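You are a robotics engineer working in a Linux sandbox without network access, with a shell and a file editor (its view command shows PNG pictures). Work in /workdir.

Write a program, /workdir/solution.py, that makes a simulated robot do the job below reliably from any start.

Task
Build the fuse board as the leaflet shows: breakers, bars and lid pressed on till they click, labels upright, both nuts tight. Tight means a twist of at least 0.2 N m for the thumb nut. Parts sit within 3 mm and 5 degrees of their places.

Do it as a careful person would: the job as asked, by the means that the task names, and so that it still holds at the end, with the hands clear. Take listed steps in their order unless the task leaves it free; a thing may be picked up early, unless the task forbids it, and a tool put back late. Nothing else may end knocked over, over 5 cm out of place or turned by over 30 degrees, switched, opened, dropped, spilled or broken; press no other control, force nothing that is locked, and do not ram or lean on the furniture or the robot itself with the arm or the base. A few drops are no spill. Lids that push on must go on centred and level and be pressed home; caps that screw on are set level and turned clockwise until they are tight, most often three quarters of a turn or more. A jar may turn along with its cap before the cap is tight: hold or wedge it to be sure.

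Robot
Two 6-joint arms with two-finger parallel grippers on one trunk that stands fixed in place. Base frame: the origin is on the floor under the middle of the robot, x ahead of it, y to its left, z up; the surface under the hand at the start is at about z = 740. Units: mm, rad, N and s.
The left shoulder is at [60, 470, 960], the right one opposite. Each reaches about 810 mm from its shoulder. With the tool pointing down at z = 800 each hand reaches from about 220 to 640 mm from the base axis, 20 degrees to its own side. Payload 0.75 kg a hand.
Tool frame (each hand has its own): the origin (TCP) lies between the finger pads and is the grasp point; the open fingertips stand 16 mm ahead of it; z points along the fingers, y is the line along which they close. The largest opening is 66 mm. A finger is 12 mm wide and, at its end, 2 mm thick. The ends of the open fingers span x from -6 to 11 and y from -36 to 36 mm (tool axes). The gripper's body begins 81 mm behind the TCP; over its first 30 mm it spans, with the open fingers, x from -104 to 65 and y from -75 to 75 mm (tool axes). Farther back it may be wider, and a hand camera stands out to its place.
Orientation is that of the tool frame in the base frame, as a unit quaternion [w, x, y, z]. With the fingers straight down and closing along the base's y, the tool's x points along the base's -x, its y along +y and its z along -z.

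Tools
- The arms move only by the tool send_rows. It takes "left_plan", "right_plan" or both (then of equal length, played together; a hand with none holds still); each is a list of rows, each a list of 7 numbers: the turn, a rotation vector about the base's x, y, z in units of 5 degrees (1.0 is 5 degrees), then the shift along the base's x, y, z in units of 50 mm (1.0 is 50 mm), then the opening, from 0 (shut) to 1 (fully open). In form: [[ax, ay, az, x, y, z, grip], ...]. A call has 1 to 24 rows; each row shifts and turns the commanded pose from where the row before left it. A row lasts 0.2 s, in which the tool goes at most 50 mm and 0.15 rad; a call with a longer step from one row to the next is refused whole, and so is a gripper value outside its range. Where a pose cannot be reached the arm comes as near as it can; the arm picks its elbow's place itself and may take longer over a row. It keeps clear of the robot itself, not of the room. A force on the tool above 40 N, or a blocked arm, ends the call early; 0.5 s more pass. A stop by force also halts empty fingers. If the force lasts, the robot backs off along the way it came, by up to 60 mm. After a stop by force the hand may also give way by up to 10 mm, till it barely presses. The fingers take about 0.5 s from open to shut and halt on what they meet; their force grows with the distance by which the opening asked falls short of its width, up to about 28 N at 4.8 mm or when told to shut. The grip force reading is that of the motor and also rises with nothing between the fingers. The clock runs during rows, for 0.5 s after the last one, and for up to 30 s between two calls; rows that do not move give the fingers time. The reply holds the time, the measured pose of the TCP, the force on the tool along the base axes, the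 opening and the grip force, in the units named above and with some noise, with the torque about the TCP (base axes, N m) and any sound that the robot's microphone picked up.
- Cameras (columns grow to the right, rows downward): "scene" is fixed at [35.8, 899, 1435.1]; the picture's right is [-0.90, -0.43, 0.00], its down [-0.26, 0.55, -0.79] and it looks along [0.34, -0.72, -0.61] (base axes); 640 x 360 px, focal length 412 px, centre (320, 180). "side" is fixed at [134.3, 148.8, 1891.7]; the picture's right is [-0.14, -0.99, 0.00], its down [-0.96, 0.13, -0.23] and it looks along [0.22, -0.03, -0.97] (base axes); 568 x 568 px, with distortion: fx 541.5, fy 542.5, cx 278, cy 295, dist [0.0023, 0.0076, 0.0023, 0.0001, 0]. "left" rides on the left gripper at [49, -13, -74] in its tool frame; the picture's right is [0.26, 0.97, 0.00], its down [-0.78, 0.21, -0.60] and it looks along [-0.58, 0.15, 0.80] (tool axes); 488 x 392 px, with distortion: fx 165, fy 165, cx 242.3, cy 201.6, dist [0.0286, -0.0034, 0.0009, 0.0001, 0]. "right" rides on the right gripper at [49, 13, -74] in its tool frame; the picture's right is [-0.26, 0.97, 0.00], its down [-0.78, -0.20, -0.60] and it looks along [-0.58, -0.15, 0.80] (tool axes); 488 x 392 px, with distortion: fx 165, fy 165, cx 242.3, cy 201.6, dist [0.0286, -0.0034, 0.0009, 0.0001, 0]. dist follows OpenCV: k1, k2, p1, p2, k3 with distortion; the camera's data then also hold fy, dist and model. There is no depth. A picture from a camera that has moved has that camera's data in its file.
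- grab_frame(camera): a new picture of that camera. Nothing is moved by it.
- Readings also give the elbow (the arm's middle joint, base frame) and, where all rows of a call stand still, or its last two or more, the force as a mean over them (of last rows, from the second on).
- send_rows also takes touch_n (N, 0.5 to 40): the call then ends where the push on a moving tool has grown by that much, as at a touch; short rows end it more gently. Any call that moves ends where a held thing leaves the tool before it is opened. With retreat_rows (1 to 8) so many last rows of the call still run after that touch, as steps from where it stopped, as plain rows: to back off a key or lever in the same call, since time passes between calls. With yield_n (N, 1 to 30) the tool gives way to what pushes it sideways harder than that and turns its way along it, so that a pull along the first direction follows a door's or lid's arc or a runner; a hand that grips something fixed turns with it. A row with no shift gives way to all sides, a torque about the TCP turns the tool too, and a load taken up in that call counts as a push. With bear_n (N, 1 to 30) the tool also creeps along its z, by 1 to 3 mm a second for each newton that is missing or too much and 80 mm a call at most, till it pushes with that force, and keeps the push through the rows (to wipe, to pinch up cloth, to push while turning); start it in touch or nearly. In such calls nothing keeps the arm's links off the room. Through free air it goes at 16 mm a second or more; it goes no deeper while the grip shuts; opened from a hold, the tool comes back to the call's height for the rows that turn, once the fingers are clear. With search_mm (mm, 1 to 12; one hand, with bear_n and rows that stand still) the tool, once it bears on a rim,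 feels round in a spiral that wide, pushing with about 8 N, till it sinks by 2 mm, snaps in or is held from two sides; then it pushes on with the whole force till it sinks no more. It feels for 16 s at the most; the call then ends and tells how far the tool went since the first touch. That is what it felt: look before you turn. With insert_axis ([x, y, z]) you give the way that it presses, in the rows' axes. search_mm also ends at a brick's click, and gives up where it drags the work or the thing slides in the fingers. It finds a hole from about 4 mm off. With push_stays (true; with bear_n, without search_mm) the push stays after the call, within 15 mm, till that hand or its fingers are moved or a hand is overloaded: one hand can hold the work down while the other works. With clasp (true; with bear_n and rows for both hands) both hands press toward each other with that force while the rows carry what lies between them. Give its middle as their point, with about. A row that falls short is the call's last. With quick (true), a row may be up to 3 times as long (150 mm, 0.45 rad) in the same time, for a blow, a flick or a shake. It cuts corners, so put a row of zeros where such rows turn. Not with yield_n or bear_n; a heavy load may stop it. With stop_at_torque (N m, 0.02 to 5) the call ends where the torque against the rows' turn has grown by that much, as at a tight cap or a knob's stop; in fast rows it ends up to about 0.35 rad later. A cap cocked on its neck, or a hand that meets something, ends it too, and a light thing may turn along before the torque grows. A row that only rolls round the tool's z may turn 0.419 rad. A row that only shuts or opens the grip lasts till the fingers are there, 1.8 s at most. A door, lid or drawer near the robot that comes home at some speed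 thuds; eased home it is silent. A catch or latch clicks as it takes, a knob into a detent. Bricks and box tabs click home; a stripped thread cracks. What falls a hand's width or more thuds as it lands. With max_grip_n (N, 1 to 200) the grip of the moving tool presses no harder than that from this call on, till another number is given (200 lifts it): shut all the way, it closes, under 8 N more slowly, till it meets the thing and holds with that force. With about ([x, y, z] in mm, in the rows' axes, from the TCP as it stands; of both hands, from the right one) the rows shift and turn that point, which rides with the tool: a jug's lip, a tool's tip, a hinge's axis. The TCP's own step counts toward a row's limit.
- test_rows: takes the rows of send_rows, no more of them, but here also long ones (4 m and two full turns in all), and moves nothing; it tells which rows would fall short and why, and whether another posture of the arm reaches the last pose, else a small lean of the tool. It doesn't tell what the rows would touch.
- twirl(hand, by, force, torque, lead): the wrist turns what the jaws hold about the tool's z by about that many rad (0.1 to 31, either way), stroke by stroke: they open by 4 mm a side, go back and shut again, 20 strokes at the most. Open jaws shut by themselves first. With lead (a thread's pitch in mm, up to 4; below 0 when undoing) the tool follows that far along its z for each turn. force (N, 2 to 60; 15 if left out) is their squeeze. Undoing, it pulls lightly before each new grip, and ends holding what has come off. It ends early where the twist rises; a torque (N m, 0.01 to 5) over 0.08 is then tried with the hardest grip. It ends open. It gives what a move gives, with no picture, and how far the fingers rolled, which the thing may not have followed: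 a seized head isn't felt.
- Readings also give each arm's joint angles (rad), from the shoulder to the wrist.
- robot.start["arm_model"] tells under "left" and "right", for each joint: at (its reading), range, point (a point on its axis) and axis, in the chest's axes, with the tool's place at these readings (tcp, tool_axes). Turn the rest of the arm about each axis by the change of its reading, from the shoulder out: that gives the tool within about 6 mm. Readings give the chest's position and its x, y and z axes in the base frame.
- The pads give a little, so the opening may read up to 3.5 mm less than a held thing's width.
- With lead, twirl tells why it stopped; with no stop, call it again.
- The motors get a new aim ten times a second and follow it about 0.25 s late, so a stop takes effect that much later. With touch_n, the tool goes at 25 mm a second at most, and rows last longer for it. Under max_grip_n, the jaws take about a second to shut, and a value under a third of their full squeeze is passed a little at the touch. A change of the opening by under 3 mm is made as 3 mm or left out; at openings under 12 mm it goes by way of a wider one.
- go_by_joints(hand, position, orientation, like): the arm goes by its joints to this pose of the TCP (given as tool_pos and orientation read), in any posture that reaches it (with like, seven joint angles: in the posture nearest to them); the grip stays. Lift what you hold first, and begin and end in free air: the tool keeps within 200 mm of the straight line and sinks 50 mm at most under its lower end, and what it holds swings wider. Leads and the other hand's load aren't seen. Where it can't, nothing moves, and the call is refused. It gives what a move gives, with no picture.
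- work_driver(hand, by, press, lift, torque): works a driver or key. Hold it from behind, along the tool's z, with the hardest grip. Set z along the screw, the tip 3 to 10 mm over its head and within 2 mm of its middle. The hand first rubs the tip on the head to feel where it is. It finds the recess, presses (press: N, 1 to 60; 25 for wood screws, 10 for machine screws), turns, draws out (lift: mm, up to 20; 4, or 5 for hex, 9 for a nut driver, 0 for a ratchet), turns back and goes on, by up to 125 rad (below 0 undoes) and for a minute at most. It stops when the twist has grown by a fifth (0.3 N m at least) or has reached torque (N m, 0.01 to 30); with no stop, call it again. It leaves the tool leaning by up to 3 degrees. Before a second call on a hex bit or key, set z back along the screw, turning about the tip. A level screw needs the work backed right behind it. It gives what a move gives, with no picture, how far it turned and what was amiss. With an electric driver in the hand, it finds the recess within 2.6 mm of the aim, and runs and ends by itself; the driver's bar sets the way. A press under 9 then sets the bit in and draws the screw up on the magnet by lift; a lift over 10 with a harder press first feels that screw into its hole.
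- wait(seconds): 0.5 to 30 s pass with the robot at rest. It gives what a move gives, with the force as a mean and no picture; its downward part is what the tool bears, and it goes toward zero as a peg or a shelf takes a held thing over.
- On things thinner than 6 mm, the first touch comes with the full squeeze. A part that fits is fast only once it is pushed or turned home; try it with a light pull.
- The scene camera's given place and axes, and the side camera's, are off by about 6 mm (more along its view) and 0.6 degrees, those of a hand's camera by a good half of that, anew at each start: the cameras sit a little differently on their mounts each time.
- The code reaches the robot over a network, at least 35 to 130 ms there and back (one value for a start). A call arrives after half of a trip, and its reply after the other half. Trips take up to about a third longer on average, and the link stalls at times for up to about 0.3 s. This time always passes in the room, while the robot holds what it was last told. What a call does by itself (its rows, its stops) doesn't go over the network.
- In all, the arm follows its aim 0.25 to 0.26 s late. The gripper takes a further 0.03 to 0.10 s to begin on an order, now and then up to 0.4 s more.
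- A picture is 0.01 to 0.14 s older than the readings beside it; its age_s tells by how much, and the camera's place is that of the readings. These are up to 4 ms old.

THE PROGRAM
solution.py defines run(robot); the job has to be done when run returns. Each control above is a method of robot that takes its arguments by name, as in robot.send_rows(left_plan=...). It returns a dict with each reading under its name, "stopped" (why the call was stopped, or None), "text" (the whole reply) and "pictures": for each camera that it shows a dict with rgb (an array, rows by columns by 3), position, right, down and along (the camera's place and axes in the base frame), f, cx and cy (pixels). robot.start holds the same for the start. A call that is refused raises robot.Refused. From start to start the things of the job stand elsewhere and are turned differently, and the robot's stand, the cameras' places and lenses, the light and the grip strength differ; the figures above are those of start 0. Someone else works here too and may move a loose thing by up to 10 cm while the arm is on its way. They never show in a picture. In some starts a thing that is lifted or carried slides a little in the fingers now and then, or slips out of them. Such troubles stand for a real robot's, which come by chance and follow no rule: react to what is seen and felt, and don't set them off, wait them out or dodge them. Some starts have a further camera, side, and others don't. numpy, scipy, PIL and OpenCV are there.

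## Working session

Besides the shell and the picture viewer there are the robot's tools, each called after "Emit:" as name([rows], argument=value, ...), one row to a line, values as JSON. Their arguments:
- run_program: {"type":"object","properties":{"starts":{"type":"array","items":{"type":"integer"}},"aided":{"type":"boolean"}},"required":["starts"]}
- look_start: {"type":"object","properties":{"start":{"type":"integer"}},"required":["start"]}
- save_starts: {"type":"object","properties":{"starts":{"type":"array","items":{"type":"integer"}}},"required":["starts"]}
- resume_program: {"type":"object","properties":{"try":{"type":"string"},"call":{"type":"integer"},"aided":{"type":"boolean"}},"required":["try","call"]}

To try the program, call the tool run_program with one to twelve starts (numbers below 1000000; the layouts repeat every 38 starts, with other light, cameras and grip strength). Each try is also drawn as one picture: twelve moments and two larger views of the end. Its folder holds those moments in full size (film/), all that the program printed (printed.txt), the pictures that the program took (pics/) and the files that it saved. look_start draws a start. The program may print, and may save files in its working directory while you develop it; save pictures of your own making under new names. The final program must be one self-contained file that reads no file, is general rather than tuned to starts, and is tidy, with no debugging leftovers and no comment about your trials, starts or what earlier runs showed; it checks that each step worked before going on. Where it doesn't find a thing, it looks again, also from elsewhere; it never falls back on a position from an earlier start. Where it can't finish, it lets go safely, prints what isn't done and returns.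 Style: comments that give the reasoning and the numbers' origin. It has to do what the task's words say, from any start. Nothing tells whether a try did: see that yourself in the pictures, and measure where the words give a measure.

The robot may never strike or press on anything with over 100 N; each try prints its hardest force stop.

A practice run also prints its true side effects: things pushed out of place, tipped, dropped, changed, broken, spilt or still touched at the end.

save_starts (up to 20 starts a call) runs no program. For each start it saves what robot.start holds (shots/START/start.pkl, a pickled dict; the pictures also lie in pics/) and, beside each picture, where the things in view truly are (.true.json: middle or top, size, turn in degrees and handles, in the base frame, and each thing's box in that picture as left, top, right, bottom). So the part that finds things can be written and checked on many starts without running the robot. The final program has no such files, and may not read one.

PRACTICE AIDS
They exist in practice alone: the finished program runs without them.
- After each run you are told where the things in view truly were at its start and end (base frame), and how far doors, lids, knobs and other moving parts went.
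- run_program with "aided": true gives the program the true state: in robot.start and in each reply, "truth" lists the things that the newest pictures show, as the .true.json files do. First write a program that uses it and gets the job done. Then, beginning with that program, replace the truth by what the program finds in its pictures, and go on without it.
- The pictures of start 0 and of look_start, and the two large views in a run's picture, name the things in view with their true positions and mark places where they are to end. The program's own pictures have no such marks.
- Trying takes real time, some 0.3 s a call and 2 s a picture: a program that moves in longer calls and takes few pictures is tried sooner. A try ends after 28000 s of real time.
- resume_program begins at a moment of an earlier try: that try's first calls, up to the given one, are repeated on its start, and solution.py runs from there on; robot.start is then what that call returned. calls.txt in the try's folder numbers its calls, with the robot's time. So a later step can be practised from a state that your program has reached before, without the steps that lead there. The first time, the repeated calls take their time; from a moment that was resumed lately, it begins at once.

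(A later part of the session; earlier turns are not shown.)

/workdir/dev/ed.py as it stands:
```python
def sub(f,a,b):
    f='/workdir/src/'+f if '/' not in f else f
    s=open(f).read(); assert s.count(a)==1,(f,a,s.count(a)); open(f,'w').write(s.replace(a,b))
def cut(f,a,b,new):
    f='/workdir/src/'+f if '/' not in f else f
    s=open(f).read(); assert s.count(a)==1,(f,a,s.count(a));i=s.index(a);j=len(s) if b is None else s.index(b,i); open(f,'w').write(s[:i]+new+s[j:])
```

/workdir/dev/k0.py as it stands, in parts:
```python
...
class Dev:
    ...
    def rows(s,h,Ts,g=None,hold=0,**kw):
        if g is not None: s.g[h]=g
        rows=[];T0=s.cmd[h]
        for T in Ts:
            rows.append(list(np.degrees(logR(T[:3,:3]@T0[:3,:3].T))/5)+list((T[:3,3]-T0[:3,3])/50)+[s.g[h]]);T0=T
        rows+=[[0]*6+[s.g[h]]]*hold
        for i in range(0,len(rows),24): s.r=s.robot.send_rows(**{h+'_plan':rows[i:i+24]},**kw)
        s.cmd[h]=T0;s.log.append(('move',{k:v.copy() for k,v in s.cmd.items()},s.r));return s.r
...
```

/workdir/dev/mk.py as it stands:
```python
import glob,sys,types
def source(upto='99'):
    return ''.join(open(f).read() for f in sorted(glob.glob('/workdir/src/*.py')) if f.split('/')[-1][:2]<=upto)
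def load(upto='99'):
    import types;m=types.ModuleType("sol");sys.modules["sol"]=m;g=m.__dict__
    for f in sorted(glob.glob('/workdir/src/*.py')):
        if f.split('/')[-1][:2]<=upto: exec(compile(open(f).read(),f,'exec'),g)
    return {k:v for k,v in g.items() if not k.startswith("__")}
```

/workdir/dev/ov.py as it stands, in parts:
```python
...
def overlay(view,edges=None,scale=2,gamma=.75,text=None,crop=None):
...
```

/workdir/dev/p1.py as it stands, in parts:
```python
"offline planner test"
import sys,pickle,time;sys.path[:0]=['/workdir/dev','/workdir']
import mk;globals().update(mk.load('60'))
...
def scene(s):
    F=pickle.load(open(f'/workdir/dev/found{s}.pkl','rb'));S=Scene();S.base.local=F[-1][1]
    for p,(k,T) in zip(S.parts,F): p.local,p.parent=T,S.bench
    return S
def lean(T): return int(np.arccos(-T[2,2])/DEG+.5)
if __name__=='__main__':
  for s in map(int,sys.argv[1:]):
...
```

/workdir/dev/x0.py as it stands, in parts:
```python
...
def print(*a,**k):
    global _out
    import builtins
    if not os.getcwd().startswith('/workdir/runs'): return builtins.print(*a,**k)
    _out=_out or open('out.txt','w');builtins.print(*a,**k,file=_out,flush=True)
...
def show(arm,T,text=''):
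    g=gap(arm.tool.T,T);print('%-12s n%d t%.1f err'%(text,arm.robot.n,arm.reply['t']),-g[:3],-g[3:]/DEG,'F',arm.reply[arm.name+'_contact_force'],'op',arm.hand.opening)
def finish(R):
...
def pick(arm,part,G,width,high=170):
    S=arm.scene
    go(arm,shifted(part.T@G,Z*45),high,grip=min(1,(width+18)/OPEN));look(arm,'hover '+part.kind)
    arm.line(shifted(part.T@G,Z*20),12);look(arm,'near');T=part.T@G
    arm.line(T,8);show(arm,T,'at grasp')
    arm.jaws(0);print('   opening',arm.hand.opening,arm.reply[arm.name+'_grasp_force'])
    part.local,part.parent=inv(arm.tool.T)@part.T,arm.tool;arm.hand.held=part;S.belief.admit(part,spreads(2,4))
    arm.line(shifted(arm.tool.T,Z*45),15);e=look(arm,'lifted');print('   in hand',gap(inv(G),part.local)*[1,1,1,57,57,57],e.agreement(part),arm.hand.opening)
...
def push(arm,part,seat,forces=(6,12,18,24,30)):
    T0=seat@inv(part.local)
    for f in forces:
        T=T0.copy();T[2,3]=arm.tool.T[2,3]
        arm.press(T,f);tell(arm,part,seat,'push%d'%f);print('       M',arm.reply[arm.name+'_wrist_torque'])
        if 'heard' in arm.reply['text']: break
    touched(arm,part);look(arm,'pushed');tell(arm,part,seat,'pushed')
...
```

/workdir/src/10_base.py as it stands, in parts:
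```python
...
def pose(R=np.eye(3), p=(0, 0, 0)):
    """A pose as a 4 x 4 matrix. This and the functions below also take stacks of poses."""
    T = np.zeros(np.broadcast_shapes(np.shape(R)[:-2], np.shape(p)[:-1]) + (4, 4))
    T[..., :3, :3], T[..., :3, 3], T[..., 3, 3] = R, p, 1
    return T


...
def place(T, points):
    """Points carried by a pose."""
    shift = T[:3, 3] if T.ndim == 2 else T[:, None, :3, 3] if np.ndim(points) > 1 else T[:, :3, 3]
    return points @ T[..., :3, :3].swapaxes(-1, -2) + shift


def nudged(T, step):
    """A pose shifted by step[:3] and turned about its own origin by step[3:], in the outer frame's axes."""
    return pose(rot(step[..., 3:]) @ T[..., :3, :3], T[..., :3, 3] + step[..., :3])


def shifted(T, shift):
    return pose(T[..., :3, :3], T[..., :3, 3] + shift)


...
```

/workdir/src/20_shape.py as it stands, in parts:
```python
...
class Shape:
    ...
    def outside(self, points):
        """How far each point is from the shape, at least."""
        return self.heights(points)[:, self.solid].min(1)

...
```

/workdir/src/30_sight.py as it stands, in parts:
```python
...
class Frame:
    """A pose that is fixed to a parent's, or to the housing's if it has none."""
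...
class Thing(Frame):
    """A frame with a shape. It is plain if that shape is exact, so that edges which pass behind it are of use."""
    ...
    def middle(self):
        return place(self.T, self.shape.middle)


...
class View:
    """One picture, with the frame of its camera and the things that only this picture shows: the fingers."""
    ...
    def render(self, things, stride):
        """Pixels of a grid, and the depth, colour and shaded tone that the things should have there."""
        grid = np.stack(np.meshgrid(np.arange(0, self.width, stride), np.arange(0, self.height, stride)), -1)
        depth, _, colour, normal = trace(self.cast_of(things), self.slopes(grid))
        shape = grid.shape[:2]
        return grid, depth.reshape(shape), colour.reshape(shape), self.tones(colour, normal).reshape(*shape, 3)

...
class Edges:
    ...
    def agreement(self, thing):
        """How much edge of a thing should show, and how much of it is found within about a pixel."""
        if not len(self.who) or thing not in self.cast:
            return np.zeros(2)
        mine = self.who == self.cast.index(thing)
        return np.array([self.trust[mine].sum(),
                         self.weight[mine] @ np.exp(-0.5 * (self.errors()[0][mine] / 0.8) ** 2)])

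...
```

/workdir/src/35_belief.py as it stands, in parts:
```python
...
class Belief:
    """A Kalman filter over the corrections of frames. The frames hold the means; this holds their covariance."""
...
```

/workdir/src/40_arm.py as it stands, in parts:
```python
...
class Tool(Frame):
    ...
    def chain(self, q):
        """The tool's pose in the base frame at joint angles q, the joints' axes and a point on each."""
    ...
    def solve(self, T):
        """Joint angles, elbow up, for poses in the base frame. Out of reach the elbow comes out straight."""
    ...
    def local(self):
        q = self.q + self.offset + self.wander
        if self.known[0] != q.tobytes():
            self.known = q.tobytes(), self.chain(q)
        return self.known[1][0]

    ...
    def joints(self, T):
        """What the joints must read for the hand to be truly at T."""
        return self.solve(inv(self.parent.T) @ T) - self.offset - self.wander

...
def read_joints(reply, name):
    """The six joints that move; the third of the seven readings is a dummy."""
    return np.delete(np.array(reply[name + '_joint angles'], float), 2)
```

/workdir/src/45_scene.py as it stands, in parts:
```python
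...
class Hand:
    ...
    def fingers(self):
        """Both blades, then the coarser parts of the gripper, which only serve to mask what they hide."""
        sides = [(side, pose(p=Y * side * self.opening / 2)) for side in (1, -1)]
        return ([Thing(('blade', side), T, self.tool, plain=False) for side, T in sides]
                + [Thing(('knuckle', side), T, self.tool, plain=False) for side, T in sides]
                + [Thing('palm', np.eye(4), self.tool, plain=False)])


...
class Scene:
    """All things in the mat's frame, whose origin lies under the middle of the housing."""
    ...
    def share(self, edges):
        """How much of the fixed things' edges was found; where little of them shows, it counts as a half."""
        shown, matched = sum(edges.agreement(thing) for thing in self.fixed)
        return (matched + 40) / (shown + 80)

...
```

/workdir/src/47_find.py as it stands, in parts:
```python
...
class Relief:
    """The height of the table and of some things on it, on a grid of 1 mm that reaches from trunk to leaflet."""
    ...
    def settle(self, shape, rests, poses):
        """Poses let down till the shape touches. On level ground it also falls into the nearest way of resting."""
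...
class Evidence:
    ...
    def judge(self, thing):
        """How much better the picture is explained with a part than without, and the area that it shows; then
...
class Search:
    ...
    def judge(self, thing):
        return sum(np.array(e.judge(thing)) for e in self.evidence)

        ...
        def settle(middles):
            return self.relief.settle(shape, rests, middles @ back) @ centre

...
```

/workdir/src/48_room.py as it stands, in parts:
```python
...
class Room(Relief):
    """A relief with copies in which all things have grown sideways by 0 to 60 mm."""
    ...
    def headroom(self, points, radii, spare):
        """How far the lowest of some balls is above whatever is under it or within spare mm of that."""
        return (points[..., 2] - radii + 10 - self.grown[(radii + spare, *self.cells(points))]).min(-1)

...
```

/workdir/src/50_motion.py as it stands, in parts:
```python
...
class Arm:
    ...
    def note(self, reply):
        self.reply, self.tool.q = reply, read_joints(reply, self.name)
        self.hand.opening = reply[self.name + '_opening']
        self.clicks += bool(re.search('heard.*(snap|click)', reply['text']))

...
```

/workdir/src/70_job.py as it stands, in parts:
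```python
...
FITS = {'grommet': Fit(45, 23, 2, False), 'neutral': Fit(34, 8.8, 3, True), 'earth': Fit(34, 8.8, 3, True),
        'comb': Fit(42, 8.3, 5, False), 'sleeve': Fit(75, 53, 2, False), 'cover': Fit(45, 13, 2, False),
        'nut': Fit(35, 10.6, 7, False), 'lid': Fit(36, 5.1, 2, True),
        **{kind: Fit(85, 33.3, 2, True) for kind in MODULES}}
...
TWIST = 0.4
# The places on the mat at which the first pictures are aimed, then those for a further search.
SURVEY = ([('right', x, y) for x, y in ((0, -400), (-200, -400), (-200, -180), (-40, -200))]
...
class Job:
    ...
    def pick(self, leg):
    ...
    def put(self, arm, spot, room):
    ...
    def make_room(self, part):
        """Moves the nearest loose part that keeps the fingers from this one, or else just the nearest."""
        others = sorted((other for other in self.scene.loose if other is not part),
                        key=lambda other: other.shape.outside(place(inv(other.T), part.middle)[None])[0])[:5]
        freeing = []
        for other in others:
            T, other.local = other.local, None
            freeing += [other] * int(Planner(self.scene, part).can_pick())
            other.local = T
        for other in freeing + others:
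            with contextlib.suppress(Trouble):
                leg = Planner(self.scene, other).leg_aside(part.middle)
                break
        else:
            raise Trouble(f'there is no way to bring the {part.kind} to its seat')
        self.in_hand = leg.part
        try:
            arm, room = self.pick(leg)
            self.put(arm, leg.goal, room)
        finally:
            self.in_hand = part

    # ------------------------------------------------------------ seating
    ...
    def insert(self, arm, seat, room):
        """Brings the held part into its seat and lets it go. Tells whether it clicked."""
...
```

```bash
cd /workdir/dev && PYTHONPATH=/workdir/dev python - <<'E'
from ed import *
sub('70_job.py','''        self.in_hand = leg.part
        arm, room = self.pick(leg)
        if not leg.last:
            self.put(arm, leg.goal, room)
            return False
        seat = Frame(inv(self.housing.T) @ shifted(leg.goal, -Z * FITS[kind].loose), self.housing)
''','''        self.in_hand = leg.part
        seat = Frame(inv(self.housing.T) @ shifted(leg.goal, -Z * FITS[kind].loose), self.housing)
        arm, room = self.pick(leg)
        if not leg.last:
            self.put(arm, leg.goal, room)
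            return False
''')
E
cat > h.py <<'E'
"dev harness: logs, overlays, watchdog, saved states"
import sys,os,time,pickle,signal,traceback,builtins,json;sys.path[:0]=['/workdir/dev','/workdir']
import mk,vw,ov;globals().update(mk.load());sol=sys.modules['sol']
np.set_printoptions(precision=1,suppress=True,linewidth=220)
OUT=None;T0=time.time();R=None;J=None
def log(*a):
    global OUT
    OUT=OUT or open('out.txt','w');builtins.print('%4d'%R.n,*a,file=OUT,flush=True)
def say(*a): log('!!',*a);builtins.print(R.n,*a)
sol.print=say
class Logged:
    def __init__(s,robot,n=0): s.r=robot;s.start=robot.start;s.Refused=robot.Refused;s.log=[];s.n=n;s.pics=0;s.wait_s=0;s.t=0
    def __getattr__(s,name):
        f=getattr(s.r,name)
        def call(**kw):
            t=time.time();r=f(**kw);s.wait_s+=time.time()-t;s.n+=1;s.t=r.get('t',s.t);s.pics+=name=='grab_frame'
            s.log.append((s.n,name,kw,{k:v for k,v in r.items() if k not in('text','pictures')},{}))
            if name=='grab_frame':
                p=dict(r['pictures'][kw['camera']]);p['rgb']=cv2.imencode('.png',p['rgb'])[1];s.log[-1][4]['pic']=p
            extra=[l[:110] for l in r.get('text','').split('\n') if l and not l.startswith(('t:','left_','right_','chest','left joints allow','right joints allow'))]
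            if name!='grab_frame' and extra: log('   >>',extra)
            return r
        return call
def wrap(cls,name):
    def deco(f):
        old=getattr(cls,name);setattr(cls,name,lambda *a,**k:f(old,*a,**k))
    return deco
def d6(g): return '%s%s'%(g[:3],g[3:]/DEG)
def lean(T): return int(np.arccos(-T[2,2].clip(-1,1))/DEG+.5)
def off(part,T): return np.r_[part.middle-place(T,part.shape.middle),gap(T,part.T)[3:]]
CTX={'seat':None};SPOT=[]
@wrap(Arm,'send')
def _(old,s,aims,*a,**k):
    q0,a0=s.tool.q.copy(),s.aim.copy()
    try: old(s,aims,*a,**k)
    finally:
        if R.log: R.log[-1][4].update(arm=s.name,q0=q0,a0=a0,aims=aims,q=s.tool.q.copy(),way=s.way.copy(),bias=s.bias.copy(),held=s.hand.held and s.hand.held.kind,step=s.in_step)
@wrap(Arm,'follow')
def _(old,s,path,*a,**k):
    old(s,path,*a,**k);R.log[-1][4].update(wanted=path[-1],by=sys._getframe(2).f_code.co_name)
def where(s):
    p=s.hand.held
    return ' part '+d6(off(p,CTX['seat'].T)) if p and CTX['seat'] else ''
@wrap(Arm,'line')
def _(old,s,*stops,**k):
    old(s,*stops,**k);log('    line err',-gap(s.tool.T,stops[-1])[:3],where(s))
@wrap(Arm,'press')
def _(old,s,T,force,**k):
    old(s,T,force,**k)
    if force: log('    press',force,'F',s.reply[s.name+'_contact_force'],'z %.1f'%s.tool.T[2,3],where(s))
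@wrap(Arm,'twist')
def _(old,s,poses,torque):
    r=old(s,poses,torque);log('    twist',r,'%d deg'%(5*len(poses)-5),'lean',lean(poses[0]),'err',-gap(s.tool.T,poses[-1])[:3],'M',np.array(s.reply[s.name+'_wrist_torque'])*10,s.hand.opening);return r
@wrap(Arm,'look')
def _(old,s):
    p=J.in_hand;T=p.T if p and p.local is not None else None;H=s.tool.T;e=old(s);txt=''
    if T is not None:
        a=e.agreement(p);txt='%s %d/%d moved %s'%(p.kind,a[1],a[0],d6(off(p,T)))
    log('   look',s.name[0],'fixed %.2f'%s.scene.share(e),'hand',gap(H,s.tool.T)[:3],txt,where(s))
    os.makedirs('ov',exist_ok=True);cv2.imwrite('ov/%04d.jpg'%R.n,ov.overlay(e.view,e,2)[...,::-1],[1,88]);return e
@wrap(Job,'pick')
def _(old,s,leg):
    log(' pick',leg.part.kind,leg.hand,'cost %.0f'%leg.cost,'at',leg.part.middle,'tilt',180-lean(leg.start),'w %.0f'%leg.width,'pad',place(leg.grasp,PADS),'lean',lean(leg.start@leg.grasp),'>',lean(leg.goal@leg.grasp),'to',leg.goal[:3,3],leg.last)
    r=old(s,leg);log('    holds',r[0].hand.opening,r[0].reply[r[0].name+'_grasp_force']);return r
@wrap(Job,'insert')
def _(old,s,arm,seat,room):
    CTX['seat']=seat
    try: r=old(s,arm,seat,room);log('  inserted',r);return r
    finally: CTX['seat']=None
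for name in('put','thumb','screw','recover','make_room','seek'):
    def f(old,s,*a,name=name,**k): log(' ',name);return old(s,*a,**k)
    wrap(Job,name)(f)
@wrap(Job,'lies_in')
def _(old,s,arm,part,seat):
    r=old(s,arm,part,seat);log('  lies_in',r,d6(off(part,seat.T)));return r
@wrap(Search,'take')
def _(old,s,part,T,least):
    f=Belief.fit;keep=[]
    def fit(b,*a,**k): keep.append(f(b,*a,**k));return keep[-1]
    Belief.fit=fit
    try: r=old(s,part,T,least)
    finally: Belief.fit=f
    if len(s.evidence)<5:
        L,part.local=part.local,part.local if r else T;a=sum(e.agreement(part) for e in keep[-1]);j=s.judge(part)
        log('    take',part.kind,r,part.middle,'%d/%d'%(a[1],a[0]),'gain %d/%d'%(j[0],j[1]),d6(off(part,T)));part.local=L
    return r
@wrap(Job,'survey')
def _(old,s):
    old(s);log('base',s.scene.base.T[:3,3],' | '.join('%s %s t%d'%(p.kind,p.middle.round().astype(int).tolist(),180-lean(p.T)) if p.local is not None else p.kind+' LOST' for p in s.scene.parts))
    pickle.dump([(p.kind,p.local) for p in s.scene.parts]+[('base',s.scene.base.local)],open('found.pkl','wb'))
    lost=[p.kind for p in s.scene.parts if p.local is None]
    if lost: say('lost after survey',lost)
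def state(s):
    keep=s.robot,s.sky;s.robot=s.sky=None
    for a in s.arms.values(): a.robot=None
    try: os.makedirs('st',exist_ok=True);pickle.dump(s,open('st/%d.pkl'%R.n,'wb'))
    finally:
        s.robot,s.sky=keep
        for a in s.arms.values(): a.robot=s.robot
STOP=[None]
@wrap(Job,'mount')
def _(old,s,kind,seat):
    if any(p.seat is not None and np.allclose(p.seat.local[:3,3],seat.local[:3,3]) and p.kind==kind for p in s.scene.parts): return True
    if kind==STOP[0]: return False
    state(s);log('==',kind,'t %.0f wall %.0f wait %.0f pics %d'%(R.t,time.time()-T0,R.wait_s,R.pics));return old(s,kind,seat)
def alarm(*a): raise KeyboardInterrupt('watchdog')
def main(robot,limit=3300,resume=None,body=None):
    global R,J
    R=Logged(robot);signal.signal(signal.SIGALRM,alarm);signal.alarm(limit)
    try:
        if resume:
            R.n=int(os.path.basename(resume)[:-4]);J=pickle.load(open(resume,'rb'));J.robot=R;J.survey=lambda:None
            for a in J.arms.values(): a.robot=R
            J.sky=Room(J.scene.hazards+[Thing('clutter',np.eye(4))]);Job.survey=lambda s:None;del J.survey
        else: J=Job(R)
        (body or Job.build)(J)
    except BaseException: say(traceback.format_exc()[-900:])
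    finally:
        signal.alarm(0);pickle.dump(R.log,open('log.pkl','wb'));say('end t %.0f wall %.0f wait %.0f pics %d'%(R.t,time.time()-T0,R.wait_s,R.pics))
E
cat > mock.py <<'E'
"kinematic mock: python mock.py layout [faults]"
import sys,os;sys.path.insert(0,'/workdir/dev')
from h import *
import h,lib0
class Mock:
    class Refused(Exception): pass
    def __init__(s,n,faults):
        s.S=Scene();F=pickle.load(open(f'/workdir/dev/found{n}.pkl','rb'));s.S.base.local=F[-1][1];s.faults=faults;s.rng=np.random.default_rng(n)
        for p,(k,T) in zip(s.S.parts,F): p.local,p.parent=T,s.S.bench;p.home=False;p.turn=0
        st=lib0.load(n);s.cam=st['pictures'];s.t=0;s.arm={}
        for k,hd in s.S.hands.items():
            a=s.arm[k]=Arm(type('r',(),{'start':st}),s.S,k);a.tool.offset=s.rng.normal(0,.015,6)
        s.start={**s.reply(),'pictures':{k:s.pic(k) for k in s.arm}}
    def reply(s,text='',stopped=None):
        r=dict(t=s.t,text=text,stopped=stopped)
        for k,a in s.arm.items(): r.update({k+'_joint angles':np.insert(a.tool.q,2,0),k+'_opening':a.hand.opening,k+'_contact_force':[0,0,0],k+'_wrist_torque':[0,0,0],k+'_grasp_force':0})
        return r
    def pic(s,k):
        hd=s.arm[k].hand;p=dict(s.cam[k]);C=hd.tool.chain(hd.tool.q)[0]@hd.drawn_mount
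        p.update(position=C[:3,3],right=C[:3,0],down=C[:3,1],along=C[:3,2]);v=View(p,hd.mount,np.ones(3),hd.fingers())
        p['rgb']=(cv2.GaussianBlur(v.render(s.S.things,1)[3].astype(np.float32),(0,0),.6)+s.rng.normal(0,1,(392,488,3))).clip(0,255).astype(np.uint8);return p
    def grab_frame(s,camera): return {**s.reply(),'pictures':{camera:s.pic(camera)}}
    def go_by_joints(s,hand,position,orientation,like):
        a=s.arm[hand];a.aim=np.delete(like,2);s.step(a);return s.reply()
    def seat_of(s,p):
        for k,T in SEATS:
            if k==p.kind and norm((p.middle-place(T,p.shape.middle))[:2])<3: return T
    def step(s,a):
        c=a.aim-a.sag(a.tool.q);before=a.tool.T;a.tool.q=np.clip(a.tool.q,c-FRICTION,c+FRICTION);p=a.hand.held;pen=0
        if p is None and a.hand.opening<3:
            for o in s.S.loose:
                if s.seat_of(o) is not None and norm((o.middle-place(a.tool.T,FINGERTIP))[:2])<12: p=o;pen=place(o.T,(0,0,NOSE_TOP if o.kind in MODULES else 2*o.shape.middle[2]))[2]-place(a.tool.T,FINGERTIP)[2]
        elif p:
            T=s.seat_of(p);low=place(p.T,p.shape.hull)[:,2].min()
            floor=-8 if T is None else T[2,3]+(max(7-p.turn/6.28,0) if p.kind=='nut' else 3*(FITS[p.kind].clicks and not p.home))
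            pen=floor-low
            if T is None and low<0 and place(before@p.local,p.shape.hull)[:,2].min()>-1: pen=-low
            if T is not None and p.kind=='nut' and pen>-1: p.turn-=gap(before,a.tool.T)[5]
            if p.turn>7*6.28: p.turn=7*6.28;s.stop='the torque grew'
        if pen>0:
            a.tool.q=a.tool.joints(shifted(a.tool.T,Z*pen))
            if pen>12 and FITS[p.kind].clicks and not p.home and s.seat_of(p) is not None: p.home=True;s.text='heard: snap'
    def drop(s,a,wild=False):
        p=a.hand.held;T=s.seat_of(p);p.local,p.parent,a.hand.held=p.T,s.S.bench,None
        if wild: p.local=pose(rot(s.rng.normal(size=3)),(-170,s.rng.uniform(-300,300),20));T=None
        if T is None or p.T[2,3]>T[2,3]+12: p.local=Relief(s.S.fixed).settle(p.shape,RESTS[p.kind]+MISHAPS[p.kind]+SET_DOWN.get(p.kind,[]),p.T[None])[0]
        else: p.local=pose(rot(Z*gap(np.eye(4),p.T)[5]),np.r_[T[:2,3],p.T[2,3] if p.kind=='nut' else T[2,3]])
    def send_rows(s,left_plan=None,right_plan=None,**k):
        a=s.arm['left' if left_plan else 'right'];s.text,s.stop='',None;rows=np.array(left_plan or right_plan)
        assert len(rows)<25 and norm(rows[:,3:6],axis=1).max()<=1 and norm(rows[:,:3],axis=1).max()*5*DEG<=.15 and 0<=rows[:,6].min()<=rows[:,6].max()<=1
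        for r in rows:
            a.aim=a.tool.solve(nudged(a.tool.chain(a.aim)[0],np.r_[r[3:6]*50,r[:3]*5*DEG]));s.step(a);s.t+=.2;want=r[6]*66
            if a.hand.held and want>a.hand.opening: s.drop(a)
            if not a.hand.held and want<a.hand.opening:
                for p in s.S.loose:
                    ys=np.arange(-a.hand.opening/2,a.hand.opening/2,.2);hit=ys[p.shape.outside(place(inv(p.T)@a.tool.T,PADS+np.outer(ys,Y)+X))<1.2]
                    if len(hit) and np.ptp(hit)>want+2.4: a.hand.held,a.hand.opening=p,np.ptp(hit)-2.4;p.local,p.parent=shifted(inv(a.tool.T)@p.T,-Y*(hit[0]+hit[-1])/2),a.tool
            if not a.hand.held: a.hand.opening=want
            if s.faults and a.hand.held and norm(r[3:6])>.5 and s.rng.random()<.012*s.faults: s.drop(a,True);s.stop='the held thing left the tool'
            if s.faults and not a.hand.held and norm(r[3:6])>.5 and s.rng.random()<.006*s.faults and h.J.in_hand and h.J.in_hand.local is not None:
                p=min(s.S.loose,key=lambda p:norm(p.middle-h.J.in_hand.middle));T=shifted(p.T,np.r_[s.rng.normal(0,30,2),0])
                if Room([t for t in s.S.things if t is not p]).headroom(place(T,p.shape.skin)*(1,1,0),0,5)==0: p.local=T;log('MOCK moved',p.kind,p.middle)
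            if s.stop: a.aim=a.tool.q.copy();break
        return s.reply(s.text,s.stop)
if __name__=='__main__':
    n=int(sys.argv[1]);d=f'/tmp/mock{n}';os.system(f'rm -rf {d}');os.makedirs(d);os.chdir(d)
    main(Mock(n,float(sys.argv[2]) if len(sys.argv)>2 else 0),int(sys.argv[3]) if len(sys.argv)>3 else 550)
E
(OMP_NUM_THREADS=1 timeout 570 python mock.py 0 > /tmp/a.txt 2>&1 & OMP_NUM_THREADS=1 timeout 570 python mock.py 16 1 > /tmp/b.txt 2>&1; wait); tail -25 /tmp/a.txt; tail -25 /tmp/b.txt
```

```text
160 grommet: the left arm can not reach there
162 grommet: the grommet is not where it was
224 grommet: the fingers missed the grommet
232 grommet: the fingers missed the grommet
235 grommet: the grommet is not where it was
248 Not done: grommet, grommet, neutral, earth, main, trip, orange, blue, blue, green, green, blank, comb, sleeve, sleeve, cover, nut, nut, lid
248 end t 316 wall 98 wait 45 pics 51
494 Not done: neutral, earth, main, trip, orange, blue, blue, green, green, blank, comb, sleeve, sleeve, cover, nut, nut, lid
494 end t 416 wall 126 wait 69 pics 99
```

```bash
cd /workdir; ls; wc -l src/*; ls dev; ls runs
```

```text
__pycache__
dev
lib0.py
pics
runs
shots
solution.py
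src
start0
v
    84 src/10_base.py
   116 src/20_shape.py
   120 src/25_parts.py
   282 src/30_sight.py
   130 src/35_belief.py
   116 src/40_arm.py
   142 src/45_scene.py
   273 src/47_find.py
    59 src/48_room.py
   170 src/50_motion.py
   191 src/60_plan.py
   427 src/70_job.py
  2110 total
__pycache__
ba0.py
camT.pkl
ed.py
found0.pkl
found1.pkl
found14.pkl
found15.pkl
found16.pkl
found2.pkl
found3.pkl
found37.pkl
found5.pkl
found7.pkl
found8.pkl
found9.pkl
fp.json
h.py
k0.py
m0.py
mk.py
mock.py
mounts.pkl
objT.pkl
ov.py
p1.py
p1.sh
p2.py
p3.py
pr2.json
pr3.json
pv.py
st.pkl
st2.pkl
st3.pkl
sv.py
t1.py
t10.py
t11.py
t12.py
t13.py
t14.py
t15.py
t2.py
t20.py
t21.py
t22.py
t23.py
t24.py
t25.py
t26.py
t27.py
t28.py
t29.py
t3.py
t30.py
t4.py
t5.py
t6.py
t7.py
t8.py
t9.py
u1.py
u2.py
u3.py
u4.py
u5.py
u6.py
v0.py
vw.py
x0.py
003_start0
004_start0
005_start0
005_start1
006_start0
006_start1
006_start14
006_start15
006_start16
006_start2
006_start3
006_start37
006_start5
006_start7
006_start8
006_start9
007_start0
007_start114
007_start38
007_start76
008_start0
008_start114
008_start38
008_start76
009_start0
009_start114
009_start38
009_start76
010_start0
010_start114
010_start38
010_start76
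```

```bash
cd /workdir; cat src/70_job.py
```

```text
# ---------------------------------------------------------------- the job

# By kind: the height over its seat at which it is lined up, the height at which it can first catch on a rim,
# the height at which the fingers must have room to let it go, and whether it clicks.
Fit = collections.namedtuple('Fit', 'over entry loose clicks')
FITS = {'grommet': Fit(45, 23, 2, False), 'neutral': Fit(34, 8.8, 3, True), 'earth': Fit(34, 8.8, 3, True),
        'comb': Fit(42, 8.3, 5, False), 'sleeve': Fit(75, 53, 2, False), 'cover': Fit(45, 13, 2, False),
        'nut': Fit(35, 10.6, 7, False), 'lid': Fit(36, 5.1, 2, True),
        **{kind: Fit(85, 33.3, 2, True) for kind in MODULES}}
# A module comes down this far aside, clear of its neighbour and of the comb's trough.
MODULE_ASIDE = np.array([2, -3, 0])
# Breakers click at about 20 N and bars at 25 N; the robot stops by itself at 40 N.
PUSHES = 12, 20, 27, 34
# Twice the twist that the task asks for, since the arm feels it only to some tenths.
TWIST = 0.4
# The places on the mat at which the first pictures are aimed, then those for a further search.
SURVEY = ([('right', x, y) for x, y in ((0, -400), (-200, -400), (-200, -180), (-40, -200))]
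          + [('left', x, y) for x, y in ((-70, 60), (-200, 70), (-200, 330), (0, 330))])
BEAT = np.array([(x, y, 0) for x in (-220, -70, 80) for y in (-400, -250, -90, 70, 230, 390)], float)


def way_out(T):
    """As near to straight up as the open fingers can go without brushing what is between them."""
    return unit(Z - T[:3, 1] * T[2, 1])


class Job:
    def __init__(self, robot):
        self.robot, self.scene = robot, Scene()
        self.belief, self.housing = self.scene.belief, self.scene.housing
        self.arms = {name: Arm(robot, self.scene, name) for name in self.scene.hands}
        self.parked, self.in_hand, self.sky = set(), None, None

    # ------------------------------------------------------------ moving about

    def park(self, arm):
        if arm.name not in self.parked:
            arm.travel(self.scene.base.T @ pose(DOWN, (300, -450 * arm.tool.side, 1030)), self.sky, OPEN)
            self.parked.add(arm.name)

    def use(self, name):
        """An arm to work with, once the other is out of its way."""
        self.park(self.arms['left' if name == 'right' else 'right'])
        self.parked.discard(name)
        return self.arms[name]

    # ------------------------------------------------------------ looking

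    def view_of(self, point, heading, name=None):
        """Takes a hand to 180 mm from a point, with its camera facing about that way. Returns its arm."""
        planner = Planner(self.scene)
        wanted = [other == name if name else other not in self.parked for other in planner.names]
        charge = 3 * ATTITUDES[:, :2, 0] @ (np.cos(heading), np.sin(heading)) - np.c_[wanted] * (20 if name else 2)
        name, T = planner.pointing(point, Z * 180, OPEN, 0, charge)
        arm = self.use(name)
        arm.travel(T, self.sky, OPEN)
        return arm

    def survey(self):
        scene, shots, evidence = self.scene, [], []
        for name, arm in self.arms.items():
            scene.see(arm.hand, self.robot.start['pictures'][name])
            arm.sync()
        self.sky = Room(scene.hazards + [Thing('clutter', np.eye(4))])
        for name, x, y in SURVEY:
            arm = self.view_of(np.array([x, y, 0]), 0, name)
            shots.append((arm.hand, self.robot.grab_frame(camera=arm.name)['pictures'][arm.name]))
            scene.see(*shots[-1])
        # The first pictures are fitted once more with all that the later ones taught about the arms.
        for shot in shots:
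            view = scene.see(*shot).view
            view.freeze()
            evidence.append(Evidence(view))
        for arm in self.arms.values():
            arm.note(arm.reply)
        Search(scene, evidence).find(scene.parts)
        self.seek(scene.parts, np.array([80, -330, 0]), 3, evidence)

    def seek(self, parts, near, views, evidence=()):
        """Looks for lost parts from ever new places, beginning near a point."""
        evidence, near = list(evidence), near * (1, 1, 0)
        places = [near, near, *BEAT[np.argsort(norm(BEAT - near, axis=1))]]
        for k, point in enumerate(places[:views]):
            if all(part.local is not None for part in parts):
                return
            try:
                view = self.view_of(point, 2.4 * k + dice.normal(0, 0.3)).look().view
            except Trouble:
                continue
            view.freeze()
            evidence.append(Evidence(view))
            if len(evidence) > 1:
                Search(self.scene, evidence[-4:], fallen=True).find(parts)

    def look(self, arm):
        """Takes a picture. Loose parts that have gone from their places are sought in it anew."""
        edges = arm.look()
        doubtful = [part for part in self.scene.loose if part is not self.in_hand
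                    and edges.agreement(part)[1] < 0.25 * edges.agreement(part)[0] - 5]
        if doubtful:
            search = Search(self.scene, [Evidence(edges.view)], fallen=True)
            search.explain([thing for thing in self.scene.things if thing not in doubtful])
            gone = [part for part in doubtful if search.judge(part)[0] < 0]
            for part in gone:
                part.lose()
            search.find(gone)
        return edges

    def confirm(self, part, view, guesses):
        """Tells whether a picture shows a part at one of some poses. If not, the part is sought in all of it."""
        search = Search(self.scene, [Evidence(view)], fallen=True)
        part.lose()
        search.explain(self.scene.things)
        if any(search.judge(Thing(part.kind, T))[0] > 0 and search.take(part, T, 0.45) for T in guesses):
            return True
        search.find([part])
        return False

    def check_hold(self, arm, part, doubt):
        """Looks how the part now lies in the fingers, where it may have slid."""
        self.belief.loosen(part, doubt)
        edges = self.look(arm)
        shown, matched = edges.agreement(part)
        if matched < 0.35 * shown:
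            before = self.belief.memory()
            self.belief.loosen(part, spreads((6, 1, 6), (3, 15, 3)))
            self.belief.seek(edges.view, self.scene.things, [part], 0.8)
            shown, again = self.belief.fit([edges.view], self.scene.things, [part])[0].agreement(part)
            if again < max(1.3 * matched, 0.3 * shown):
                self.belief.recall(before)

    def touched(self, arm):
        """A push bends the arm in ways that its readings don't tell."""
        self.belief.loosen(arm.tool, np.repeat([0, 0.003], 6))

    # ------------------------------------------------------------ picking and placing

    def pick(self, leg):
        arm, part = self.use(leg.hand), leg.part
        part.local = leg.start
        T = part.T @ leg.grasp
        arm.travel(arm.above(T, Planner(self.scene, part).room, HOVER, way_out(T)), self.sky, OPEN)
        self.belief.admit(part, spreads(3, 4))
        if not self.confirm(part, self.look(arm).view, [part.T]):
            raise Trouble(f'the {part.kind} is not where it was')
        T, room = part.T @ leg.grasp, Planner(self.scene, part).room
        leeway = room.leeway(T[None], np.array([min(leg.width + PLAY, OPEN)]))[0]
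        # The spare room is shared between the fingers' insides and outsides.
        opening = min(leg.width + PLAY + (0, 2, 4, 7, 10)[leeway], OPEN)
        height = (arm.tool.T - T)[:3, 3] @ way_out(T)
        arm.line(shifted(T, way_out(T) * 0.75 * height), speed=10, grip=opening / OPEN)
        arm.line(T, speed=10)
        if norm(gap(arm.tool.T, T)[:3]) > 2:
            arm.line(T, speed=10)
        blocked = norm(gap(arm.tool.T, T)[:3]) > 4.5
        if not blocked:
            arm.jaws(0)
        # The pads give by up to 3.5 mm.
        if blocked or not -5 < arm.hand.opening - leg.width < 3:
            arm.jaws(opening)
            arm.line(arm.above(arm.tool.T, room, HOVER, way_out(T)))
            raise Trouble(f'the fingers missed the {part.kind}')
        # The jaws bring the part to their middle.
        local = inv(arm.tool.T) @ part.T
        part.local, part.parent = shifted(local, -Y * place(local @ leg.grasp, PADS)[1]), arm.tool
        arm.hand.held = part
        self.belief.admit(part, spreads(1.5, 2.5))
        return arm, room

    def release(self, arm, room, spare):
        part = arm.hand.held
        arm.press(arm.tool.T, 0, rows=2, rest=0)
        T = part.T
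        arm.jaws(arm.hand.opening + spare)
        part.local, part.parent, arm.hand.held = T, self.scene.bench, None
        self.belief.admit(part, spreads(1.5, 3))
        arm.line(arm.above(arm.tool.T, room, HOVER, way_out(arm.tool.T)), speed=16)

    def put(self, arm, spot, room):
        part = arm.hand.held
        arm.travel(arm.above(spot @ inv(part.local), room, 25), self.sky)
        self.check_hold(arm, part, spreads(1.5, 3))
        arm.line(shifted(spot, Z * 15) @ inv(part.local), shifted(spot, -Z * 1.5) @ inv(part.local), speed=9)
        if part.middle[2] - place(spot, part.shape.middle)[2] > 5:
            raise Trouble(f'something is under the {part.kind}')
        self.release(arm, room, PLAY + 4)
        part.local = room.settle(part.shape, SET_DOWN.get(part.kind, UPRIGHT), part.T[None])[0]

    def recover(self):
        """Frees the hands: a part that has fallen counts as lost, one that is still held is put down."""
        for h, arm in enumerate(self.arms.values()):
            for attempt in range(4):
                part = arm.hand.held
                if part is None:
                    break
                with contextlib.suppress(Trouble):
                    arm.jaws(0)
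                    if arm.hand.opening < 4:
                        part.lose()
                        arm.hand.held = None
                        break
                    planner, so_far = Planner(self.scene, part), np.where(np.arange(2) == h, 0, np.inf)[:, None]
                    grasp, width = inv(part.local)[None], np.array([arm.hand.opening])
                    self.put(arm, planner.any_spot(grasp, width, so_far, part.middle)[2], planner.room)

    def make_room(self, part):
        """Moves the nearest loose part that keeps the fingers from this one, or else just the nearest."""
        others = sorted((other for other in self.scene.loose if other is not part),
                        key=lambda other: other.shape.outside(place(inv(other.T), part.middle)[None])[0])[:5]
        freeing = []
        for other in others:
            T, other.local = other.local, None
            freeing += [other] * int(Planner(self.scene, part).can_pick())
            other.local = T
        for other in freeing + others:
            with contextlib.suppress(Trouble):
                leg = Planner(self.scene, other).leg_aside(part.middle)
                break
        else:
            raise Trouble(f'there is no way to bring the {part.kind} to its seat')
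        self.in_hand = leg.part
        try:
            arm, room = self.pick(leg)
            self.put(arm, leg.goal, room)
        finally:
            self.in_hand = part

    # ------------------------------------------------------------ seating

    def push(self, arm, T):
        """Presses down at T, ever harder, till it clicks. Tells whether it did."""
        clicks = arm.clicks
        for force in PUSHES:
            arm.press(shifted(T, Z * (arm.tool.T - T)[2, 3]), force)
            if arm.clicks > clicks:
                break
        self.touched(arm)
        return arm.clicks > clicks

    def insert(self, arm, seat, room):
        """Brings the held part into its seat and lets it go. Tells whether it clicked."""
        part, clicks, pushes = arm.hand.held, arm.clicks, 0
        fit, aside = FITS[part.kind], MODULE_ASIDE * (part.kind in MODULES)

        def at(height, shift=0):
            return shifted(seat.T, Z * height + shift) @ inv(part.local)

        def height():
            return part.middle[2] - place(seat.T, part.shape.middle)[2]

        arm.travel(at(fit.over, 1.5 * aside), self.sky)
        self.check_hold(arm, part, spreads(1.5, 3))
        # The arm is too soft to slide a part about on a rim, so one that catches is lifted and tried again.
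        for attempt in range(12):
            dither = np.r_[dice.normal(0, 0.6, 2), 0] * (attempt > 2)
            arm.line(*[at(fit.over - 6, aside)] * (attempt == 0), at(fit.entry + 8, aside + dither), speed=12)
            self.check_hold(arm, part, spreads(0.7, 1.5))
            arm.line(at(fit.entry + 4, aside + dither), speed=4)
            arm.line(at(fit.entry + 1, aside + dither), at(max(fit.entry - 9, -1), aside + dither), speed=4)
            if fit.entry > 12 and height() < fit.entry - 3:
                arm.line(at(max(fit.entry - 14, 1), dither), at(-1, dither), speed=6)
            if not fit.clicks:
                if height() > 2:
                    arm.press(shifted(at(0), Z * height()), 5)
                if height() < min(fit.entry - 2, fit.loose + 3):
                    break
            elif height() < 10:
                pushes += 1
                if arm.clicks > clicks or self.push(arm, at(0)) or (pushes > 1 and height() < fit.entry - 2):
                    break
            self.touched(arm)
        else:
            raise Trouble(f'the {part.kind} does not go into its seat')
        self.release(arm, room, PLAY + 1)
        return arm.clicks > clicks

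    def thumb(self, part):
        """Presses a part that lies in its seat with the shut fingertips. Returns the arm and whether it clicked."""
        top = (4, 0, NOSE_TOP) if part.kind in MODULES else (0, 0, 2 * part.shape.middle[2])
        planner = Planner(self.scene)
        name, T = planner.pointing(place(part.T, top) + Z * 5, FINGERTIP, 0, 30, 0)
        arm, grasp = self.use(name), inv(part.T) @ shifted(T, -Z * 5)
        arm.travel(arm.above(T, planner.room, 20), self.sky, 0)
        self.look(arm)
        arm.line(shifted(part.T @ grasp, Z * 12), part.T @ grasp, speed=7)
        clicked = self.push(arm, part.T @ grasp)
        arm.press(arm.tool.T, 0, rows=2, rest=0)
        arm.line(arm.above(arm.tool.T, planner.room, HOVER), speed=16)
        self.belief.loosen(part, spreads((0.5, 0.5, 3), 2))
        return arm, clicked

    def misfit(self, part, seat):
        """How far a part is from its seat: across and upward in mm, and in degrees."""
        shift = part.middle - place(seat.T, part.shape.middle)
        if part.kind in ROUND:
            return norm(shift[:2]), shift[2], np.arccos(min(abs(part.T[2, 2]), 1)) / DEG
        return norm(shift[:2]), shift[2], min(norm(gap(T, part.T)[3:]) for T in seat.T @ ways_round(part.kind)) / DEG

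    def lies_in(self, arm, part, seat):
        """Looks whether a part that was let go is over its seat and below the rim."""
        self.confirm(part, self.look(arm).view, [part.T, seat.T])
        if part.local is None:
            raise Trouble(f'the {part.kind} is not to be seen at its seat')
        across, up, turn = self.misfit(part, seat)
        return across < 3 and turn < 8 and up < FITS[part.kind].entry - 1.5

    def screw(self, nut, seat):
        """Turns a nut down in bouts of about two turns, with a look between them, till it is tight."""
        planner, stops, idle = Planner(self.scene, nut), 0, 0
        name, poses = planner.strokes(seat.T)
        arm, poses = self.use(name), inv(seat.T) @ poses
        turns = (len(poses) - 1) * 5 / 360
        arm.travel(arm.above(nut.T @ poses[0], planner.room, 25), self.sky, NUT_OPENING)
        lowest = np.inf
        for bout in range(9):
            self.belief.loosen(nut, spreads((0.3, 0.3, 1.5), 0.5))
            self.look(arm)
            up = self.misfit(nut, seat)[1]
            idle, lowest = idle + 1 if up > lowest - 0.5 else 0, min(lowest, up)
            # It is tight when the twist has stopped it twice down on the cover, or the pads only slip there.
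            if up < 1.5 and (stops > 1 or idle > 2):
                return
            if idle > 2:
                break
            stroke = shifted(seat.T @ poses, Z * max(up, 0))
            if bout:
                arm.line(*shifted(stroke[:0:-3], Z * 25), speed=48)
            arm.line(shifted(stroke[0], Z * 15), stroke[0], speed=12)
            try:
                for k in range(1 if stops else int(np.ceil(2 / turns))):
                    if k:
                        arm.follow(arm.tool.joints(stroke[::-1]), 48, rest=0)
                    arm.jaws(0)
                    if abs(arm.hand.opening - 25) > 3:
                        raise Trouble('the fingers missed the nut')
                    # The thread's pitch is 1 mm.
                    up = max(up - turns, 0)
                    stroke = shifted(seat.T @ poses, Z * up)
                    if not arm.twist(stroke, TWIST):
                        stops += 1
                        break
                    stops = 0
                    arm.jaws(NUT_OPENING)
            finally:
                arm.jaws(NUT_OPENING)
                arm.line(shifted(arm.tool.T, Z * 28), speed=14)
            if not arm.in_step:
                arm.sync()
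            nut.local = shifted(seat.T, Z * up)
        raise Trouble('the nut does not go down')

    def finish(self, arm, part, seat, clicked):
        """Checks a part that was let go at its seat, and does what is left to do. Tells whether it is home."""
        if not self.lies_in(arm, part, seat) and not clicked:
            return False
        if FITS[part.kind].clicks and not clicked:
            arm, clicked = self.thumb(part)
            if not self.lies_in(arm, part, seat) and not clicked:
                return False
        if part.kind == 'nut':
            part.local = shifted(seat.T, Z * self.misfit(part, seat)[1])
            self.screw(part, seat)
        across, up, turn = self.misfit(part, seat)
        if part.kind == 'grommet' and 2 < up < 5:
            # Only its underside has a groove, 3 mm deep. So it stands on its head.
            part.local = part.T @ overturned('grommet')
        return clicked or (not FITS[part.kind].clicks and across < 3 and up < 2 and turn < 5)

    # ------------------------------------------------------------ the steps

    def plan(self, parts, seat):
        fit = FITS[parts[0].kind]
        for skews in SKEWS:
            leg = min((Planner(self.scene, part).first_leg(shifted(seat.T, Z * fit.loose), fit.over, skews)
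                       for part in parts), key=lambda leg: leg.cost)
            if np.isfinite(leg.cost):
                break
        return leg

    def advance(self, kind, seat):
        """Takes a part of this kind one leg further. Tells whether it is then home."""
        parts = [self.in_hand] if self.in_hand else [p for p in self.scene.parts if p.kind == kind and p.seat is None]
        if all(part.local is None for part in parts):
            self.seek(parts[:1], np.zeros(3) if parts[0].last is None else parts[0].last, len(BEAT) + 2)
        parts = [part for part in parts if part.local is not None]
        if not parts:
            raise Trouble(f'no {kind} is to be seen')
        leg = self.plan(parts, seat)
        if not np.isfinite(leg.cost):
            self.make_room(leg.part)
            return False
        self.in_hand = leg.part
        seat = Frame(inv(self.housing.T) @ shifted(leg.goal, -Z * FITS[kind].loose), self.housing)
        arm, room = self.pick(leg)
        if not leg.last:
            self.put(arm, leg.goal, room)
            return False
        return self.finish(arm, leg.part, seat, self.insert(arm, seat, room))

    def mount(self, kind, seat):
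        self.in_hand = None
        for _ in range(14):
            try:
                if self.advance(kind, seat):
                    part = self.in_hand
                    part.local, part.parent, part.seat = inv(self.housing.T) @ part.T, self.housing, seat
                    self.belief.admit(part, spreads(0.5, 0.7))
                    return True
            except Trouble as trouble:
                print(f'{kind}: {trouble}')
                self.recover()
        return False

    def build(self):
        self.survey()
        left = list(SEATS)
        while left and self.mount(left[0][0], Frame(left[0][1], self.housing)):
            left.pop(0)
        for arm in self.arms.values():
            self.park(arm)
        print('Not done: ' + ', '.join(kind for kind, _ in left) if left else 'The fuse board is built.')


def run(robot):
    Job(robot).build()
```

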